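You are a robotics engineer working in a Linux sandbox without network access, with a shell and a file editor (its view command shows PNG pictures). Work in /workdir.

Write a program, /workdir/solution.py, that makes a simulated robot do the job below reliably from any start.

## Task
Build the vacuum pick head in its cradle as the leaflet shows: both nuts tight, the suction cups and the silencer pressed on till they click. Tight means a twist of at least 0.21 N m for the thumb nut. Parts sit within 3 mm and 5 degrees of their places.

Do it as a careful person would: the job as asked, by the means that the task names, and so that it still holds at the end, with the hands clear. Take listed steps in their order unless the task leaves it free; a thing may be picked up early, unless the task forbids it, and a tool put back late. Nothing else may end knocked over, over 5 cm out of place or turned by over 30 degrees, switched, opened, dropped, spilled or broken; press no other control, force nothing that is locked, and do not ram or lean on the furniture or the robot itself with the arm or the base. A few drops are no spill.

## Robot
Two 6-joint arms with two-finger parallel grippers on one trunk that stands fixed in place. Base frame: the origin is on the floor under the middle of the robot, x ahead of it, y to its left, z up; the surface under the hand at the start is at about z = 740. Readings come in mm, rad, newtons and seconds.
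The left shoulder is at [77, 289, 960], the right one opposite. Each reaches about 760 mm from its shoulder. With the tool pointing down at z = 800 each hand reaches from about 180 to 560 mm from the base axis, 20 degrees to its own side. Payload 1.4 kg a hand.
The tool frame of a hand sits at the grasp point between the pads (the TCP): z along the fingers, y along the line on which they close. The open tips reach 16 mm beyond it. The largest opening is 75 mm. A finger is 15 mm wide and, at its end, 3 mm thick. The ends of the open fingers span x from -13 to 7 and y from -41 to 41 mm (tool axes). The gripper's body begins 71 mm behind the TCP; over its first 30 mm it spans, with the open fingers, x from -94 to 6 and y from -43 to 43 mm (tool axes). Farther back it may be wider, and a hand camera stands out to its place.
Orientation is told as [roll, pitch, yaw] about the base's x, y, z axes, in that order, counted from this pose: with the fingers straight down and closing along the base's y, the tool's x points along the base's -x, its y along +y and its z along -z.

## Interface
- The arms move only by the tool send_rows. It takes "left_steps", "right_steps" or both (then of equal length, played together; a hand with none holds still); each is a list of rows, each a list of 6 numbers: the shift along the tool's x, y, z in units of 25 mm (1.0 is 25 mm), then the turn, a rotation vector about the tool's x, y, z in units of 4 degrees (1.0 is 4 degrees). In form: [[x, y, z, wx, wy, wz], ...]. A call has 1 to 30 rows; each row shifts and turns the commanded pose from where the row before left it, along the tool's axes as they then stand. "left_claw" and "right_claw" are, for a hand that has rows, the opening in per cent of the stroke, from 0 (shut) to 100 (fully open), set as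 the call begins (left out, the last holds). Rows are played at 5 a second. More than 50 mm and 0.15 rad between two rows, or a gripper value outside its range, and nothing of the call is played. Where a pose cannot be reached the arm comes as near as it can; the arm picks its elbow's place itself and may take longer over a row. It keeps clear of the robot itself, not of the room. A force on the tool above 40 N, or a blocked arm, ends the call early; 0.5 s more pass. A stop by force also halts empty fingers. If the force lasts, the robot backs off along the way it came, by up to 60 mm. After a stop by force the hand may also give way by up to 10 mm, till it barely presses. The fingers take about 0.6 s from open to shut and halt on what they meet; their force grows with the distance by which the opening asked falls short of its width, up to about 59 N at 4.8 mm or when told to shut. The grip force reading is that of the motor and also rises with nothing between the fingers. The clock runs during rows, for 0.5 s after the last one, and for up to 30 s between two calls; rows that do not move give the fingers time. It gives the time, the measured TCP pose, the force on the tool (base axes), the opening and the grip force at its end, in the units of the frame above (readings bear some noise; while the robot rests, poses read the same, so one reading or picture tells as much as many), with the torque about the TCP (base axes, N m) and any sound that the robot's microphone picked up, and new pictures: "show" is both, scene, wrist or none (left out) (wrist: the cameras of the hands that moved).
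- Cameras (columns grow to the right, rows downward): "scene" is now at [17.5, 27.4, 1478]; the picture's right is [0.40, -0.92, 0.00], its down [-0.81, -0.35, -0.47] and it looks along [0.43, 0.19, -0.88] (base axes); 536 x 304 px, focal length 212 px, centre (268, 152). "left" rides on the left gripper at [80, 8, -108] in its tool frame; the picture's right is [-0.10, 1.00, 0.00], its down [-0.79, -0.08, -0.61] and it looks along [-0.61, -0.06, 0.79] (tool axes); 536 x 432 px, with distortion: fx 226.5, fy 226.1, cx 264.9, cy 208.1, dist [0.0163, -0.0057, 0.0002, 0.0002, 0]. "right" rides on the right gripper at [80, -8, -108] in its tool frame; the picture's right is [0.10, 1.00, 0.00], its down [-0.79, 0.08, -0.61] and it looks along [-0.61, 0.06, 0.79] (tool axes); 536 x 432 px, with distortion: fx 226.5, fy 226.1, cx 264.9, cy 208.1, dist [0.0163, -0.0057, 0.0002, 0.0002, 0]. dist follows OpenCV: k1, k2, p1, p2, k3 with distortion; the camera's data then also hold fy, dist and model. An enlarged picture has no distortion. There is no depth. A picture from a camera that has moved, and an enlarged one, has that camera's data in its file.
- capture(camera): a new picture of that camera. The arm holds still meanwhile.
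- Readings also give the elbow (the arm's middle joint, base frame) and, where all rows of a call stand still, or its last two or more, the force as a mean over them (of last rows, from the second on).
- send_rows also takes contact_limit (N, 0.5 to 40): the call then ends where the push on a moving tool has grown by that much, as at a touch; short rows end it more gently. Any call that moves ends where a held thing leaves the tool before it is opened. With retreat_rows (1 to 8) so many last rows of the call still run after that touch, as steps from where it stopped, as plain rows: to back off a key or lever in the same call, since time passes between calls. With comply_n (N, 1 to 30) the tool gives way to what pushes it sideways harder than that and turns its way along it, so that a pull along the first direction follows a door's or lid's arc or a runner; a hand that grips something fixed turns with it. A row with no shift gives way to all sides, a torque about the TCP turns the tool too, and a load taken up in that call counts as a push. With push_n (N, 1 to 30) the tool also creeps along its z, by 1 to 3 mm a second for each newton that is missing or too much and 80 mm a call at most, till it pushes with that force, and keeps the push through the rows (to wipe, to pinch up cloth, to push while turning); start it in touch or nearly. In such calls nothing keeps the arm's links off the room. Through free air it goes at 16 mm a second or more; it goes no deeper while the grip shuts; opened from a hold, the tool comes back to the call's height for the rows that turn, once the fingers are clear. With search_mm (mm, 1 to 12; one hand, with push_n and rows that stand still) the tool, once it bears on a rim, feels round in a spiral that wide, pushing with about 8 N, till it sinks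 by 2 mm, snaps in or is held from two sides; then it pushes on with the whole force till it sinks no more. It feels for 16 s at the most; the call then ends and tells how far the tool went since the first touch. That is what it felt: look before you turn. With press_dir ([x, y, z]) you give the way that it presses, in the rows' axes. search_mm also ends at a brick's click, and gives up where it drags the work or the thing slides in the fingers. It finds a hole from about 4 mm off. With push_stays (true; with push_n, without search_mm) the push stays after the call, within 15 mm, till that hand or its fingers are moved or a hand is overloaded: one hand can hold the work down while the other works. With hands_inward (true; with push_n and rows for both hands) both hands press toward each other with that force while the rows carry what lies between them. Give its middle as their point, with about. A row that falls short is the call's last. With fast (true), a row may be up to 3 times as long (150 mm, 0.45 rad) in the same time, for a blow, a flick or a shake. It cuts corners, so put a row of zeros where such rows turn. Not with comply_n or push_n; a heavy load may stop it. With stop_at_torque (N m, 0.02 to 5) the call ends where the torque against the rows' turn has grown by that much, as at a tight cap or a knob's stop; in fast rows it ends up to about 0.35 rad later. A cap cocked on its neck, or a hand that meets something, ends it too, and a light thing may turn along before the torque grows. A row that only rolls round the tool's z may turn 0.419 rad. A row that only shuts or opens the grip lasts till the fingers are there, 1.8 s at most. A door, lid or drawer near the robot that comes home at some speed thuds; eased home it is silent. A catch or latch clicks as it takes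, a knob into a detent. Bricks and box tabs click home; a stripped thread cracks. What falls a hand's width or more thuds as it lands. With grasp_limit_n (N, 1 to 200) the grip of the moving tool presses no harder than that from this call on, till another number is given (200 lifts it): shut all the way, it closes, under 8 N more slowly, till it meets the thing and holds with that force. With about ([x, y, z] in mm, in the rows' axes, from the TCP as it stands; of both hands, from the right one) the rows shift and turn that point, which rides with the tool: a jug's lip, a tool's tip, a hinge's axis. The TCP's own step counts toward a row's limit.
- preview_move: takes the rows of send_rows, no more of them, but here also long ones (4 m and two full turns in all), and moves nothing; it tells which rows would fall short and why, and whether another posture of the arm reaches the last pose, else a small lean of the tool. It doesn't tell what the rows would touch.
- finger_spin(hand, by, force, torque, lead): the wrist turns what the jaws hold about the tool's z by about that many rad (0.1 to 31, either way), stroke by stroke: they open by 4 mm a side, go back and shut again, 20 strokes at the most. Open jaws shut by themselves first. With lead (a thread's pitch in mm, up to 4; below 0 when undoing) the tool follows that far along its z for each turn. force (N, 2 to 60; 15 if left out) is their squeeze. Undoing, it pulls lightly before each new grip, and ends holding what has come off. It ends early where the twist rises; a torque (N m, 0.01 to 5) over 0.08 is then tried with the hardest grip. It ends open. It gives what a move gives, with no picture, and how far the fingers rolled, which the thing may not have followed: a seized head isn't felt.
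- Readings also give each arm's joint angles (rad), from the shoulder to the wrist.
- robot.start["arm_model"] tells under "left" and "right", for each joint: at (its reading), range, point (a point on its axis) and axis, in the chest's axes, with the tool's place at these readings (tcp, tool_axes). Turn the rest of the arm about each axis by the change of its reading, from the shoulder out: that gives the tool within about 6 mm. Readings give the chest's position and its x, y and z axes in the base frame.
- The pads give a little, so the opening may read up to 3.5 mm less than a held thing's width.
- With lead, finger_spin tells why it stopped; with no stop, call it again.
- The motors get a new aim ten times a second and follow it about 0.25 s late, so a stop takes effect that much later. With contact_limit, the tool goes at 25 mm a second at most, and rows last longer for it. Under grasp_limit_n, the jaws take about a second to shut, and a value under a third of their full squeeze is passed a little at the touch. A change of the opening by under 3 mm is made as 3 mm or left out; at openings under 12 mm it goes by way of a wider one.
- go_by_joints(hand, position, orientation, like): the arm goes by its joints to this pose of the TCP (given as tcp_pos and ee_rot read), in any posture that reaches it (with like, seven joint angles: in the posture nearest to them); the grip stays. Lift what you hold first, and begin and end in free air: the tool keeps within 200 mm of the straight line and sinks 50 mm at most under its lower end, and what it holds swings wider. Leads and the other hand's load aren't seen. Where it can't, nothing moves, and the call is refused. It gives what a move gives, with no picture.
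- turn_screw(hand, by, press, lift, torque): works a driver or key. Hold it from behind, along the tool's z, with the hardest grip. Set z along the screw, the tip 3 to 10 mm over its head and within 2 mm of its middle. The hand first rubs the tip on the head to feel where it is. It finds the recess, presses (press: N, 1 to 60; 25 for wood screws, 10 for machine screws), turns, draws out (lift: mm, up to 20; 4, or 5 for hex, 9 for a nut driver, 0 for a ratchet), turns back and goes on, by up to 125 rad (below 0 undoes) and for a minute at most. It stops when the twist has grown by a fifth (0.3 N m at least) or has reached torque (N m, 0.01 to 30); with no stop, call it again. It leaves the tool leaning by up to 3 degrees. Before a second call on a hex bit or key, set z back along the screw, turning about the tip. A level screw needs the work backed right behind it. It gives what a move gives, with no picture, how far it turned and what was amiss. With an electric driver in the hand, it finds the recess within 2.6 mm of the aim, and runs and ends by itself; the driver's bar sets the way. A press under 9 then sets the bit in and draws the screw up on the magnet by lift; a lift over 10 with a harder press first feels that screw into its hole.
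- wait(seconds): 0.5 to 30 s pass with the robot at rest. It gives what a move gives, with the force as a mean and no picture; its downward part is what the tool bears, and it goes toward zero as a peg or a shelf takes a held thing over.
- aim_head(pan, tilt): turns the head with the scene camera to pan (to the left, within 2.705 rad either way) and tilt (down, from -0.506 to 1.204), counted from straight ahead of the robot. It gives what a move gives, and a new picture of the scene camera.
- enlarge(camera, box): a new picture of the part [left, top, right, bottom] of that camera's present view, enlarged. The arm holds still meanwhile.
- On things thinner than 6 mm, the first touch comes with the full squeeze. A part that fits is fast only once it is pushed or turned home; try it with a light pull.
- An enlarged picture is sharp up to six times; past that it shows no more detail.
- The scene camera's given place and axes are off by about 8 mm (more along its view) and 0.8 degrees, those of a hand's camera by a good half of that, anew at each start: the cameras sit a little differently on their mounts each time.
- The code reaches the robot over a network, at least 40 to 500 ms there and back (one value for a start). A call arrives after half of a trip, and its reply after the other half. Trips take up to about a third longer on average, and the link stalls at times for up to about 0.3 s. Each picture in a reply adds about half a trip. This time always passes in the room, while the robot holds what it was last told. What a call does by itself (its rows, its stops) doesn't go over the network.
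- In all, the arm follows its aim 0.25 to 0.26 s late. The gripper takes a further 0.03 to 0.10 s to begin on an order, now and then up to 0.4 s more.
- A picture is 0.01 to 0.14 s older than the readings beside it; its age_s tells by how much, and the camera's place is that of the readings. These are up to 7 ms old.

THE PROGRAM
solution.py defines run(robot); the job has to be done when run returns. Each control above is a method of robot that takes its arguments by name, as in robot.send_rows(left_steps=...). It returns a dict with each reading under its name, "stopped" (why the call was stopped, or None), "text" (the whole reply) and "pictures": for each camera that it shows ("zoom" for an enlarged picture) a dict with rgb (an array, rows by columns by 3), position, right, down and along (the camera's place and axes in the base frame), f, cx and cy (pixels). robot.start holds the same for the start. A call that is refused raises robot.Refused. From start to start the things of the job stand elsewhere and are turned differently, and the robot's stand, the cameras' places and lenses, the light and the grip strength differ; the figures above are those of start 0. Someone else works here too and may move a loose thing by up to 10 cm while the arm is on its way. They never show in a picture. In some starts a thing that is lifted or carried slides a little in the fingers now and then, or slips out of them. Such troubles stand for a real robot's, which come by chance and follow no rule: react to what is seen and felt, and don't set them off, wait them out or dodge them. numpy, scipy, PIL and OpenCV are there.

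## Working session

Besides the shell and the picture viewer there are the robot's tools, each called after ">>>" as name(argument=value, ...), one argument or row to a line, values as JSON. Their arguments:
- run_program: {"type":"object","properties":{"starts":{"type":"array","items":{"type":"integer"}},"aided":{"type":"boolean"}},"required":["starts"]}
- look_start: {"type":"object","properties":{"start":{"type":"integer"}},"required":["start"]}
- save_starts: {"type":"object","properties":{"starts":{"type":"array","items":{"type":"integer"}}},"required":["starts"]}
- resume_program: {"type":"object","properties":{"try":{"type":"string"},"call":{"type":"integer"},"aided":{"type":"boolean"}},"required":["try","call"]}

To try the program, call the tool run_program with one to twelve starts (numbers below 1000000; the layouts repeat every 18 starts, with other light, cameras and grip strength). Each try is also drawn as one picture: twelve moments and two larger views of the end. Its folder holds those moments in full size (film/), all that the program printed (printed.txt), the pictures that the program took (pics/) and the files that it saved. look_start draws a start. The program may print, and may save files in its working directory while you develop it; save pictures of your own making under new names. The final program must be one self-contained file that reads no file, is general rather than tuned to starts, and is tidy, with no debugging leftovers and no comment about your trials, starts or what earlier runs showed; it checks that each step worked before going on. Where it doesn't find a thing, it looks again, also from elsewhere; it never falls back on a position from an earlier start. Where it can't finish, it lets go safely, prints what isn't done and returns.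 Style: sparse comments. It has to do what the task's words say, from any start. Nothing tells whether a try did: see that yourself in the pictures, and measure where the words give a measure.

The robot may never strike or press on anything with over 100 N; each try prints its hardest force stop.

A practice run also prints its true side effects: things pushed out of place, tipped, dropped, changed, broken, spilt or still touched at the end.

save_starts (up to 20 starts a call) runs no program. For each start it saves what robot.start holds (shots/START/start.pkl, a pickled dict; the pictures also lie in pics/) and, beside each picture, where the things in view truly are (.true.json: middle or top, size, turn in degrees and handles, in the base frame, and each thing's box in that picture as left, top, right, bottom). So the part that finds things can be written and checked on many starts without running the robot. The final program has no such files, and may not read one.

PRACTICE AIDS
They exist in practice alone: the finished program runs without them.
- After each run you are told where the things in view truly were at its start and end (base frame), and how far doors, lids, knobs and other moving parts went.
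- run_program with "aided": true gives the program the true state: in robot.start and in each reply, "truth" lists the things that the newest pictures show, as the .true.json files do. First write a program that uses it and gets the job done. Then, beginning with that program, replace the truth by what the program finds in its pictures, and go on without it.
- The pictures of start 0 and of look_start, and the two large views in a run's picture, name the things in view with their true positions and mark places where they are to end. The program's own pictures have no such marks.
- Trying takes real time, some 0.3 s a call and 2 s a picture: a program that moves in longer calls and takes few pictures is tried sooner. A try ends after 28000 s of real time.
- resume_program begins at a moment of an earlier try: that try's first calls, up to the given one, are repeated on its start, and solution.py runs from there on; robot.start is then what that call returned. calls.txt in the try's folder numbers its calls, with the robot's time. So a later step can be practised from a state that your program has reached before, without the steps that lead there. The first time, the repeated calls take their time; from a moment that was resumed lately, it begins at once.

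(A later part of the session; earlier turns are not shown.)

>>> run_program(
  starts=[30,31,32,33,34,35],
  aided=true,
)

```text
start 30: the program crashed; ended at 13 s after 19 calls; force stops 0; side effects: none; picture: runs/010_start30/film.png
truly, at the start (base frame, mm): build cradle middle [420.0, 150.0, 764.0], turned -90.0 degrees; carrier bar middle [400.0, 355.0, 782.0], turned 0.0 degrees; vacuum manifold middle [521.0, 432.0, 758.0], turned -5.0 degrees; clamp plate middle [400.0, 505.0, 759.0], turned 0.0 degrees; bronze filter middle [314.0, -33.0, 751.0], turned 159.0 degrees; cup stem middle [597.0, -125.0, 764.0], turned 161.0 degrees; bronze filter middle [369.0, -92.0, 751.0], turned -118.0 degrees; cup stem middle [538.0, 6.0, 770.0], turned 139.0 degrees; bronze filter middle [319.0, -195.0, 751.0], turned 149.0 degrees; cup stem middle [532.0, 199.0, 770.0], turned 18.0 degrees; bronze filter middle [323.0, -81.0, 751.0], turned -168.0 degrees; cup stem middle [239.0, -17.0, 770.0], turned 16.0 degrees; venturi cartridge middle [327.0, -289.0, 749.0], turned 0.0 degrees; suction cup middle [286.0, -74.0, 758.0], turned 112.0 degrees; suction cup middle [470.0, -48.0, 758.0], turned 102.0 degrees; suction cup middle [396.0, -181.0, 758.0], turned -13.0 degrees
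truly, at the end (base frame, mm): build cradle middle [420.0, 150.0, 764.0], turned -90.0 degrees; carrier bar middle [400.0, 355.0, 782.0], turned 0.0 degrees; vacuum manifold middle [521.0, 432.0, 758.0], turned -5.0 degrees; clamp plate middle [400.0, 505.0, 759.0], turned 0.0 degrees; cup stem middle [597.0, -125.0, 764.0], turned 161.0 degrees; bronze filter middle [369.0, -92.0, 751.0], turned -118.0 degrees; bronze filter middle [319.0, -195.0, 751.0], turned 149.0 degrees; venturi cartridge middle [327.0, -289.0, 749.0], turned 0.0 degrees; suction cup middle [459.0, -103.0, 758.0], turned 22.0 degrees; suction cup middle [396.0, -181.0, 758.0], turned -13.0 degrees; silencer middle [307.0, -131.0, 759.0], turned 90.0 degrees; thumb nut middle [458.0, -182.0, 754.0], turned 107.0 degrees; thumb nut middle [284.0, -240.0, 754.0], turned -150.0 degrees; blue t-shirt middle [581.0, -400.0, 762.0], its own corners (two of the hem, then the upper outer ends) [[741.0, -510.0, 780.0], [471.0, -501.0, 774.0], [424.0, -378.0, 760.0], [719.0, -354.0, 776.0]], the middle of its top edge [546.0, -276.0, 784.0], 23% lying open; laundry basket middle [585.0, -400.0, 765.0], turned -90.0 degrees
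Traceback (most recent call last):
  File "solution.py", line 93, in run
    print([(t['name'],t['centre'],t['tilt'],t['yaw']) for t in T if t['tilt']])
                                                                    ~^^^^^^^^
KeyError: 'tilt'

start 31: the program crashed; ended at 11 s after 19 calls; force stops 0; side effects: none; picture: runs/010_start31/film.png
truly, at the start (base frame, mm): build cradle middle [470.0, 150.0, 764.0], turned -90.0 degrees; carrier bar middle [450.0, 355.0, 782.0], turned 0.0 degrees; vacuum manifold middle [463.0, 612.0, 752.0], turned -177.0 degrees; clamp plate middle [450.0, 505.0, 759.0], turned 0.0 degrees; bronze filter middle [376.0, -160.0, 751.0], turned -53.0 degrees; cup stem middle [531.0, -83.0, 770.0], turned 46.0 degrees; bronze filter middle [431.0, -229.0, 751.0], turned 42.0 degrees; cup stem middle [591.0, 158.0, 770.0], turned -166.0 degrees; bronze filter middle [343.0, -9.0, 751.0], turned -24.0 degrees; cup stem middle [607.0, 4.0, 770.0], turned -13.0 degrees; bronze filter middle [342.0, -200.0, 751.0], turned 23.0 degrees; cup stem middle [565.0, -179.0, 770.0], turned 90.0 degrees; venturi cartridge middle [643.0, -219.0, 749.0], turned 91.0 degrees; suction cup middle [447.0, -42.0, 758.0], turned 64.0 degrees; suction cup middle [363.0, -236.0, 758.0], turned -73.0 degrees; suction cup middle [488.0, -56.0, 758.0], turned 131.0 degrees
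truly, at the end (base frame, mm): build cradle middle [470.0, 150.0, 764.0], turned -90.0 degrees; carrier bar middle [450.0, 355.0, 782.0], turned 0.0 degrees; vacuum manifold middle [463.0, 612.0, 752.0], turned -177.0 degrees; clamp plate middle [450.0, 505.0, 759.0], turned 0.0 degrees; bronze filter middle [376.0, -160.0, 751.0], turned -53.0 degrees; cup stem middle [531.0, -83.0, 770.0], turned 46.0 degrees; bronze filter middle [431.0, -229.0, 751.0], turned 42.0 degrees; bronze filter middle [342.0, -200.0, 751.0], turned 23.0 degrees; cup stem middle [565.0, -179.0, 770.0], turned 90.0 degrees; venturi cartridge middle [643.0, -219.0, 749.0], turned 91.0 degrees; suction cup middle [363.0, -236.0, 758.0], turned -73.0 degrees; suction cup middle [488.0, -56.0, 758.0], turned 131.0 degrees; silencer middle [464.0, -235.0, 759.0], turned -22.0 degrees; thumb nut middle [387.0, -89.0, 754.0], turned 145.0 degrees; thumb nut middle [460.0, -140.0, 754.0], turned 8.0 degrees; blue t-shirt middle [631.0, -400.0, 762.0], its own corners (two of the hem, then the upper outer ends) [[791.0, -510.0, 780.0], [521.0, -501.0, 774.0], [474.0, -378.0, 760.0], [769.0, -354.0, 776.0]], the middle of its top edge [596.0, -276.0, 784.0], 23% lying open
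Traceback (most recent call last):
  File "solution.py", line 93, in run
    print([(t['name'],t['centre'],t['tilt'],t['yaw']) for t in T if t['tilt']])
                                                                    ~^^^^^^^^
KeyError: 'tilt'

start 32: the program crashed; ended at 12 s after 19 calls; force stops 0; side effects: none; picture: runs/010_start32/film.png
truly, at the start (base frame, mm): build cradle middle [320.0, 118.0, 764.0], turned -33.0 degrees; carrier bar middle [351.0, 350.0, 782.0], turned 8.0 degrees; vacuum manifold middle [300.0, 430.0, 758.0], turned 0.0 degrees; clamp plate middle [300.0, 505.0, 759.0], turned 0.0 degrees; bronze filter middle [245.0, -166.0, 751.0], turned 95.0 degrees; cup stem middle [380.0, -130.0, 770.0], turned -170.0 degrees; bronze filter middle [304.0, -103.0, 751.0], turned -122.0 degrees; cup stem middle [377.0, -53.0, 770.0], turned 131.0 degrees; bronze filter middle [200.0, -180.0, 751.0], turned -14.0 degrees; cup stem middle [496.0, -157.0, 764.0], turned -23.0 degrees; bronze filter middle [224.0, -27.0, 751.0], turned -135.0 degrees; cup stem middle [462.0, -178.0, 770.0], turned 44.0 degrees; venturi cartridge middle [385.0, -234.0, 769.0], turned -113.0 degrees; suction cup middle [295.0, -57.0, 758.0], turned -45.0 degrees; suction cup middle [260.0, -93.0, 758.0], turned 90.0 degrees; suction cup middle [289.0, -252.0, 758.0], turned -67.0 degrees
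truly, at the end (base frame, mm): build cradle middle [320.0, 118.0, 764.0], turned -33.0 degrees; carrier bar middle [351.0, 350.0, 782.0], turned 8.0 degrees; vacuum manifold middle [300.0, 430.0, 758.0], turned 0.0 degrees; clamp plate middle [300.0, 505.0, 759.0], turned 0.0 degrees; bronze filter middle [245.0, -166.0, 751.0], turned 95.0 degrees; cup stem middle [380.0, -130.0, 770.0], turned -170.0 degrees; bronze filter middle [304.0, -103.0, 751.0], turned -122.0 degrees; cup stem middle [496.0, -157.0, 764.0], turned -23.0 degrees; cup stem middle [462.0, -178.0, 770.0], turned 44.0 degrees; venturi cartridge middle [385.0, -234.0, 769.0], turned -113.0 degrees; suction cup middle [289.0, -252.0, 758.0], turned -67.0 degrees; suction cup middle [300.0, -202.0, 758.0], turned 140.0 degrees; silencer middle [241.0, -216.0, 759.0], turned -52.0 degrees; thumb nut middle [180.0, -252.0, 754.0], turned -67.0 degrees; blue t-shirt middle [481.0, -401.0, 762.0], its own corners (two of the hem, then the upper outer ends) [[640.0, -510.0, 780.0], [371.0, -501.0, 774.0], [324.0, -378.0, 760.0], [619.0, -355.0, 776.0]], the middle of its top edge [446.0, -276.0, 784.0], 23% lying open; laundry basket middle [485.0, -400.0, 765.0], turned -90.0 degrees
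Traceback (most recent call last):
  File "solution.py", line 93, in run
    print([(t['name'],t['centre'],t['tilt'],t['yaw']) for t in T if t['tilt']])
                                                                    ~^^^^^^^^
KeyError: 'tilt'

start 33: the program ran to its end; ended at 16 s after 23 calls; force stops 0; side effects: none; picture: runs/010_start33/film.png
truly, at the start (base frame, mm): build cradle middle [320.0, 100.0, 764.0], turned -90.0 degrees; carrier bar middle [300.0, 305.0, 782.0], turned 0.0 degrees; vacuum manifold middle [300.0, 380.0, 758.0], turned 0.0 degrees; clamp plate middle [300.0, 455.0, 759.0], turned 0.0 degrees; bronze filter middle [218.0, -272.0, 751.0], turned -113.0 degrees; cup stem middle [486.0, -66.0, 759.0], turned 47.0 degrees; bronze filter middle [299.0, -151.0, 751.0], turned -175.0 degrees; cup stem middle [449.0, -17.0, 770.0], turned 154.0 degrees; bronze filter middle [330.0, -272.0, 751.0], turned -164.0 degrees; cup stem middle [416.0, 25.0, 770.0], turned -105.0 degrees; bronze filter middle [223.0, -67.0, 751.0], turned 93.0 degrees; cup stem middle [498.0, -222.0, 746.0], turned 129.0 degrees; venturi cartridge middle [415.0, -272.0, 769.0], turned 90.0 degrees; suction cup middle [196.0, -151.0, 758.0], turned 51.0 degrees; suction cup middle [315.0, -196.0, 758.0], turned 39.0 degrees; suction cup middle [272.0, -283.0, 758.0], turned 43.0 degrees
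truly, at the end (base frame, mm): build cradle middle [320.0, 100.0, 764.0], turned -90.0 degrees; carrier bar middle [300.0, 305.0, 782.0], turned 0.0 degrees; vacuum manifold middle [300.0, 380.0, 758.0], turned 0.0 degrees; clamp plate middle [300.0, 455.0, 759.0], turned 0.0 degrees; bronze filter middle [218.0, -272.0, 751.0], turned -113.0 degrees; cup stem middle [486.0, -66.0, 759.0], turned 47.0 degrees; bronze filter middle [299.0, -151.0, 751.0], turned -175.0 degrees; cup stem middle [449.0, -17.0, 770.0], turned 154.0 degrees; bronze filter middle [330.0, -272.0, 751.0], turned -164.0 degrees; cup stem middle [416.0, 25.0, 770.0], turned -105.0 degrees; bronze filter middle [223.0, -67.0, 751.0], turned 93.0 degrees; cup stem middle [498.0, -222.0, 746.0], turned 129.0 degrees; venturi cartridge middle [415.0, -272.0, 769.0], turned 90.0 degrees; suction cup middle [196.0, -151.0, 758.0], turned 51.0 degrees; suction cup middle [315.0, -196.0, 758.0], turned 39.0 degrees; suction cup middle [272.0, -283.0, 758.0], turned 43.0 degrees

start 34: the program crashed; ended at 13 s after 19 calls; force stops 0; side effects: none; picture: runs/010_start34/film.png
truly, at the start (base frame, mm): build cradle middle [255.0, 214.0, 764.0], turned -85.0 degrees; carrier bar middle [300.0, 405.0, 782.0], turned 0.0 degrees; vacuum manifold middle [300.0, 480.0, 758.0], turned 0.0 degrees; clamp plate middle [300.0, 555.0, 759.0], turned 0.0 degrees; bronze filter middle [298.0, -153.0, 751.0], turned 155.0 degrees; cup stem middle [446.0, -71.0, 770.0], turned -77.0 degrees; cup stem middle [436.0, 205.0, 770.0], turned -153.0 degrees; bronze filter middle [237.0, -186.0, 751.0], turned 6.0 degrees; cup stem middle [426.0, 110.0, 770.0], turned -21.0 degrees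; bronze filter middle [355.0, 20.0, 751.0], turned -20.0 degrees; cup stem middle [462.0, -143.0, 770.0], turned -38.0 degrees; venturi cartridge middle [441.0, -184.0, 769.0], turned 80.0 degrees; suction cup middle [264.0, -143.0, 758.0], turned 78.0 degrees; suction cup middle [299.0, -48.0, 758.0], turned 88.0 degrees; suction cup middle [286.0, -94.0, 758.0], turned -60.0 degrees; suction cup middle [364.0, -55.0, 758.0], turned 94.0 degrees
truly, at the end (base frame, mm): build cradle middle [255.0, 214.0, 764.0], turned -85.0 degrees; carrier bar middle [300.0, 405.0, 782.0], turned 0.0 degrees; vacuum manifold middle [300.0, 480.0, 758.0], turned 0.0 degrees; clamp plate middle [300.0, 555.0, 759.0], turned 0.0 degrees; bronze filter middle [298.0, -153.0, 751.0], turned 155.0 degrees; cup stem middle [446.0, -71.0, 770.0], turned -77.0 degrees; bronze filter middle [237.0, -186.0, 751.0], turned 6.0 degrees; cup stem middle [462.0, -143.0, 770.0], turned -38.0 degrees; venturi cartridge middle [441.0, -184.0, 769.0], turned 80.0 degrees; suction cup middle [264.0, -143.0, 758.0], turned 78.0 degrees; suction cup middle [299.0, -48.0, 758.0], turned 88.0 degrees; suction cup middle [286.0, -94.0, 758.0], turned -60.0 degrees; suction cup middle [364.0, -55.0, 758.0], turned 94.0 degrees; thumb nut middle [199.0, 6.0, 754.0], turned -52.0 degrees; thumb nut middle [212.0, -110.0, 754.0], turned -16.0 degrees; blue t-shirt middle [481.0, -351.0, 762.0], its own corners (two of the hem, then the upper outer ends) [[640.0, -460.0, 780.0], [371.0, -451.0, 774.0], [324.0, -328.0, 760.0], [619.0, -305.0, 776.0]], the middle of its top edge [446.0, -226.0, 784.0], 23% lying open
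stopped in row 12 (right hand): the arm was blocked (forearm on something outside); the commanded pose is now the measured one
Traceback (most recent call last):
  File "solution.py", line 93, in run
    print([(t['name'],t['centre'],t['tilt'],t['yaw']) for t in T if t['tilt']])
                                                                    ~^^^^^^^^
KeyError: 'tilt'

start 35: the program ran to its end; ended at 15 s after 23 calls; force stops 0; side effects: none; picture: runs/010_start35/film.png
truly, at the start (base frame, mm): build cradle middle [370.0, 150.0, 764.0], turned -90.0 degrees; carrier bar middle [350.0, 355.0, 782.0], turned 0.0 degrees; vacuum manifold middle [350.0, 430.0, 758.0], turned 0.0 degrees; clamp plate middle [350.0, 505.0, 759.0], turned 0.0 degrees; bronze filter middle [413.0, -94.0, 751.0], turned 152.0 degrees; cup stem middle [605.0, -141.0, 764.0], turned -121.0 degrees; bronze filter middle [262.0, -38.0, 751.0], turned -166.0 degrees; cup stem middle [507.0, 189.0, 770.0], turned -18.0 degrees; bronze filter middle [226.0, -207.0, 751.0], turned -76.0 degrees; cup stem middle [450.0, 41.0, 770.0], turned 21.0 degrees; bronze filter middle [417.0, -186.0, 751.0], turned 94.0 degrees; cup stem middle [316.0, -284.0, 746.0], turned 179.0 degrees; venturi cartridge middle [192.0, -97.0, 769.0], turned -87.0 degrees; suction cup middle [352.0, -110.0, 758.0], turned -163.0 degrees; suction cup middle [248.0, -112.0, 758.0], turned 156.0 degrees; suction cup middle [263.0, -251.0, 758.0], turned -171.0 degrees
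truly, at the end (base frame, mm): build cradle middle [370.0, 150.0, 764.0], turned -90.0 degrees; carrier bar middle [350.0, 355.0, 782.0], turned 0.0 degrees; vacuum manifold middle [350.0, 430.0, 758.0], turned 0.0 degrees; clamp plate middle [350.0, 505.0, 759.0], turned 0.0 degrees; bronze filter middle [413.0, -94.0, 751.0], turned 152.0 degrees; bronze filter middle [262.0, -38.0, 751.0], turned -166.0 degrees; cup stem middle [507.0, 189.0, 770.0], turned -18.0 degrees; bronze filter middle [226.0, -207.0, 751.0], turned -76.0 degrees; cup stem middle [450.0, 41.0, 770.0], turned 21.0 degrees; bronze filter middle [417.0, -186.0, 751.0], turned 94.0 degrees; cup stem middle [316.0, -284.0, 746.0], turned 179.0 degrees; venturi cartridge middle [192.0, -97.0, 769.0], turned -87.0 degrees; suction cup middle [352.0, -110.0, 758.0], turned -163.0 degrees; suction cup middle [248.0, -112.0, 758.0], turned 156.0 degrees; suction cup middle [263.0, -251.0, 758.0], turned -171.0 degrees; suction cup middle [299.0, -201.0, 758.0], turned -90.0 degrees
```

```bash
cd /workdir; grep -v '^ *$' runs/009*/printed.txt runs/010*/printed.txt; ls -l --time-style=full-iso runs/009*/printed.txt | awk '{print $7}' | tr '\n' ' '
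```

```text
runs/009_start18/printed.txt:Traceback (most recent call last):
runs/009_start18/printed.txt:  File "<frozen runpy>", line 203, in _run_module_as_main
runs/009_start18/printed.txt:  File "<frozen runpy>", line 88, in _run_code
runs/009_start18/printed.txt:    got = runpy.run_path("solution.py")["run"](Robot())
runs/009_start18/printed.txt:  File "solution.py", line 93, in run
runs/009_start18/printed.txt:    print([(t['name'],t['centre'],t['tilt'],t['yaw']) for t in T if t['tilt']])
runs/009_start18/printed.txt:                                                                    ~^^^^^^^^
runs/009_start18/printed.txt:KeyError: 'tilt'
runs/009_start19/printed.txt:[]
runs/009_start20/printed.txt:stopped in row 10 (right hand): the arm was blocked (hand on something outside); the commanded pose is now the measured one
runs/009_start20/printed.txt:[]
runs/009_start21/printed.txt:[]
runs/009_start22/printed.txt:[('cup stem', [323.0, -237.0, 746.0], 94, 179.0)]
runs/009_start23/printed.txt:[('venturi cartridge', [699.0, -146.0, 749.0], 90, -87.0)]
runs/009_start24/printed.txt:[]
runs/009_start25/printed.txt:stopped in row 11 (right hand): the arm was blocked (forearm on something outside); the commanded pose is now the measured one
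runs/009_start25/printed.txt:[('cup stem', [541.0, 234.0, 761.0], 48, -107.0), ('venturi cartridge', [546.0, -146.0, 749.0], 90, 90.0)]
runs/009_start26/printed.txt:Traceback (most recent call last):
runs/009_start26/printed.txt:  File "<frozen runpy>", line 203, in _run_module_as_main
runs/009_start26/printed.txt:  File "<frozen runpy>", line 88, in _run_code
runs/009_start26/printed.txt:    got = runpy.run_path("solution.py")["run"](Robot())
runs/009_start26/printed.txt:  File "solution.py", line 93, in run
runs/009_start26/printed.txt:    print([(t['name'],t['centre'],t['tilt'],t['yaw']) for t in T if t['tilt']])
runs/009_start26/printed.txt:                                                                    ~^^^^^^^^
runs/009_start26/printed.txt:KeyError: 'tilt'
runs/009_start27/printed.txt:stopped in row 12 (right hand): the arm was blocked (forearm on something outside); the commanded pose is now the measured one
runs/009_start27/printed.txt:[]
runs/009_start28/printed.txt:[('bronze filter', [395.0, -211.0, 747.0], 90, 177.0), ('cup stem', [589.0, 55.0, 752.0], 77, -99.0)]
runs/009_start29/printed.txt:[]
runs/010_start30/printed.txt:Traceback (most recent call last):
runs/010_start30/printed.txt:  File "<frozen runpy>", line 203, in _run_module_as_main
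runs/010_start30/printed.txt:  File "<frozen runpy>", line 88, in _run_code
runs/010_start30/printed.txt:    got = runpy.run_path("solution.py")["run"](Robot())
runs/010_start30/printed.txt:  File "solution.py", line 93, in run
runs/010_start30/printed.txt:    print([(t['name'],t['centre'],t['tilt'],t['yaw']) for t in T if t['tilt']])
runs/010_start30/printed.txt:                                                                    ~^^^^^^^^
runs/010_start30/printed.txt:KeyError: 'tilt'
runs/010_start31/printed.txt:Traceback (most recent call last):
runs/010_start31/printed.txt:  File "<frozen runpy>", line 203, in _run_module_as_main
runs/010_start31/printed.txt:  File "<frozen runpy>", line 88, in _run_code
runs/010_start31/printed.txt:    got = runpy.run_path("solution.py")["run"](Robot())
runs/010_start31/printed.txt:  File "solution.py", line 93, in run
runs/010_start31/printed.txt:    print([(t['name'],t['centre'],t['tilt'],t['yaw']) for t in T if t['tilt']])
runs/010_start31/printed.txt:                                                                    ~^^^^^^^^
runs/010_start31/printed.txt:KeyError: 'tilt'
runs/010_start32/printed.txt:Traceback (most recent call last):
runs/010_start32/printed.txt:  File "<frozen runpy>", line 203, in _run_module_as_main
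runs/010_start32/printed.txt:  File "<frozen runpy>", line 88, in _run_code
runs/010_start32/printed.txt:    got = runpy.run_path("solution.py")["run"](Robot())
runs/010_start32/printed.txt:  File "solution.py", line 93, in run
runs/010_start32/printed.txt:    print([(t['name'],t['centre'],t['tilt'],t['yaw']) for t in T if t['tilt']])
runs/010_start32/printed.txt:                                                                    ~^^^^^^^^
runs/010_start32/printed.txt:KeyError: 'tilt'
runs/010_start33/printed.txt:[('cup stem', [486.0, -66.0, 759.0], 56, 47.0), ('cup stem', [498.0, -222.0, 746.0], 94, 129.0)]
runs/010_start34/printed.txt:stopped in row 12 (right hand): the arm was blocked (forearm on something outside); the commanded pose is now the measured one
runs/010_start34/printed.txt:Traceback (most recent call last):
runs/010_start34/printed.txt:  File "<frozen runpy>", line 203, in _run_module_as_main
runs/010_start34/printed.txt:  File "<frozen runpy>", line 88, in _run_code
runs/010_start34/printed.txt:    got = runpy.run_path("solution.py")["run"](Robot())
runs/010_start34/printed.txt:  File "solution.py", line 93, in run
runs/010_start34/printed.txt:    print([(t['name'],t['centre'],t['tilt'],t['yaw']) for t in T if t['tilt']])
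runs/010_start34/printed.txt:                                                                    ~^^^^^^^^
runs/010_start34/printed.txt:KeyError: 'tilt'
runs/010_start35/printed.txt:[('cup stem', [316.0, -284.0, 746.0], 94, 179.0)]
00:09:08.139691231 00:09:47.775692680 00:08:35.691690045 00:09:09.223691271 00:08:40.283690213 00:08:40.311690214 00:09:46.027692616 00:09:22.967691773 00:08:26.427689707 00:09:42.987692505 00:09:13.619691432 00:09:48.219692696 
```

```bash
cd /workdir && ls && cat kin.py && cat base0.py && cat exp.py
```

```text
ba.py
base0.py
dev0.py
exp.py
kin.py
mont.py
pics
runs
shots
solution.py
start0
t1.py
t2.py
t3.py
t4.py
tmp
vis0.py
import numpy as np
from scipy.spatial.transform import Rotation as Rot
R0=np.diag([-1.,1,-1])
J6=[0,1,3,4,5,6]
def rpy(r): return Rot.from_euler('xyz',r).as_matrix()@R0
def rotv(w):
    w=np.asarray(w,float); a=np.sqrt(w@w)
    if a<1e-12: return np.eye(3)
    x,y,z=w/a; K=np.array([[0,-z,y],[z,0,-x],[-y,x,0]])
    return np.eye(3)+np.sin(a)*K+(1-np.cos(a))*K@K
def logr(R): return Rot.from_matrix(R).as_rotvec()
class Kin:
    def __init__(s,start,side):
        m=start['arm_model'][side]
        C=np.array(start['chest position']); A=np.eye(3)
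        C=np.array([0,0,960.])
        s.q0=np.array(m['at'])[J6]; s.lim=np.array(m['range'])[J6]
        s.pt=np.array(m['point'])[J6]+C; ax=np.array(m['axis'])[J6]; s.ax=ax/np.linalg.norm(ax,axis=1)[:,None]
        s.tcp=np.array(m['tcp'])+C; s.R=Rot.from_matrix(np.array(m['tool_axes']).T).as_matrix()
    def fk(s,q,jac=False):
        R=np.eye(3);t=np.zeros(3);P=[];W=[]
        for i in range(6):
            P.append(R@s.pt[i]+t);W.append(R@s.ax[i])
            Ri=rotv(s.ax[i]*(q[i]-s.q0[i]))
            t=t+R@(s.pt[i]-Ri@s.pt[i]);R=R@Ri
        p=R@s.tcp+t
        if not jac: return p,R@s.R
        P=np.array(P);W=np.array(W)
        return p,R@s.R,np.vstack([np.cross(W,p-P).T,W.T]),P
    def ik(s,p,R,q,w=200.):
        q=np.array(q,float)
        for it in range(30):
            pc,Rc,J,_=s.fk(q,True)
            e=np.r_[p-pc,w*logr(R@Rc.T)];J[3:]*=w
            if np.abs(e).max()<1e-3: break
            dq=np.linalg.solve(J.T@J+1.0*np.eye(6),J.T@e)
            q+=dq*min(1,0.4/np.abs(dq).max())
        return q
import json, pickle, time
np.set_printoptions(suppress=True,linewidth=200)
LOG=[]
class Arm:
    def __init__(s,robot,side):
        s.robot=robot;s.side=side;s.k=Kin(robot.start,side) if 'arm_model' in robot.start else None
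        s.read(robot.start); s.cp,s.cR=s.p.copy(),s.R.copy()
    def read(s,r):
        s.p=np.array(r[s.side+'_tcp_pos']);s.R=rpy(r[s.side+'_ee_rot']);s.q=s.k.ik(s.p,s.R,np.array(r[s.side+'_joint angles'])[J6]);s.F=np.array(r[s.side+'_force']);s.gap=r[s.side+'_finger_gap']
    def rows(s,poses):
        out=[]
        for p,R in poses:
            out.append([float(x) for x in np.r_[s.cR.T@(p-s.cp)/25,np.degrees(logr(s.cR.T@R))/4]]); s.cp,s.cR=np.array(p,float),R
        return out
    def line(s,p,R,step=35,n=None):
        p=np.array(p,float);d=p-s.cp;w=logr(R@s.cR.T)
        if n is None:n=int(max(1,np.ceil(np.linalg.norm(d)/step),np.ceil(np.linalg.norm(w)/0.14)))
        return [(s.cp+d*(i+1)/n,rotv(w*(i+1)/n)@s.cR) for i in range(n)]
    def send(s,poses,claw=None,show='none',**k):
        if claw is not None:k[s.side+'_claw']=claw
        while poses:
            r=s.robot.send_rows(**{s.side+'_steps':s.rows(poses[:30])},show=show if len(poses)<=30 else 'none',**k);poses=poses[30:]
        s.read(r);LOG.append({'side':s.side,'cmd':(s.cp,s.cR),'r':r})
        if r['stopped']:print('STOPPED',r['stopped'])
        return r
    def go(s,p,R,**k): return s.send(s.line(p,R),**k)
    def zoom(s,pic,P,half,tag=''):
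        d=np.array(P)-pic['position'];z=d@pic['along'];u=pic['cx']+pic['f']*(d@pic['right'])/z;v=pic['cy']+pic['f']*(d@pic['down'])/z
        h=max(36,half*pic['f']/z)
        return s.box([u-h*1.24,v-h,u+h*1.24,v+h],tag)
    def box(s,b,tag=''):
        try:r=s.robot.enlarge(camera=s.side,box=[int(x) for x in b])
        except s.robot.Refused as e: print('refused',b,e);return
        LOG.append({'side':s.side,'zoom':r,'tag':tag,'box':b,'pose':(s.p,s.R),'gap':s.gap});return r
def run(robot):
    L,R=Arm(robot,'left'),Arm(robot,'right');LOG.append({'start':robot.start})
    def both(pl,Rl,pr,Rr,claw=None,show='none'):
        n=max(len(L.line(pl,Rl)),len(R.line(pr,Rr)),2);k={}
        if claw is not None:k=dict(left_claw=claw,right_claw=claw)
        r=robot.send_rows(left_steps=L.rows(L.line(pl,Rl,n=n)),right_steps=R.rows(R.line(pr,Rr,n=n)),show=show,**k)
        L.read(r);R.read(r);LOG.append({'r':r})
        if r['stopped']:print(r['stopped'])
        return r
    both([190,505,990],rpy([0,0,1.0]),[260,-440,990],rpy([0,0,-0.6]),show='wrist')
    for a in (L,R):a.box([190,140,340,260],'f')
    for c in (44,19):
        both(L.cp,L.cR,R.cp,R.cR,claw=c)
        for a in (L,R):a.box([220,160,310,232],'f')
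    r=robot.aim_head(pan=0.0,tilt=1.1);pic=r['pictures']['scene'];LOG.append({'scene':r})
    for x in (250,450,660):
        for y in (-200,150,500):
            d=np.array([x,y,750])-pic['position'];w=d@pic['along'];u=pic['cx']+pic['f']*(d@pic['right'])/w;v=pic['cy']+pic['f']*(d@pic['down'])/w;h=115*pic['f']/w
            LOG.append({'tile':robot.enlarge(camera='scene',box=[u-h*1.76,v-h,u+h*1.76,v+h])})
    T=r['truth'];c=T[0]['centre'];b=T[3]['centre']
    print([(t['name'],t['centre'],t['tilt'],t['yaw']) for t in T if t['tilt']])
    both([min(b[0],420),b[1]-120,930],rpy([0,0,0]),[min(b[0],430)-50,b[1]-640,920],rpy([0,0,0.4]),claw=100,show='wrist')
    both([min(c[0],400),max(c[1],160),930],rpy([0,0,-0.5]),[min(b[0],430),b[1]-680,900],rpy([0,0,0]),show='wrist')
    for t in T[4:]:
        P=np.array(t['centre'])
        if t['tilt'] and np.hypot(P[0]-60,P[1]+300)<450:
            Rm=rpy([0,0,np.arctan2(P[1]+300,P[0]-60)]);r=R.go(P+[0,0,130]-Rm[:,0]*40,Rm,show='wrist');R.zoom(r['pictures']['right'],P,40,t['name'])
    pickle.dump(LOG,open('log.pkl','wb'))
    print(' '*3000)
```

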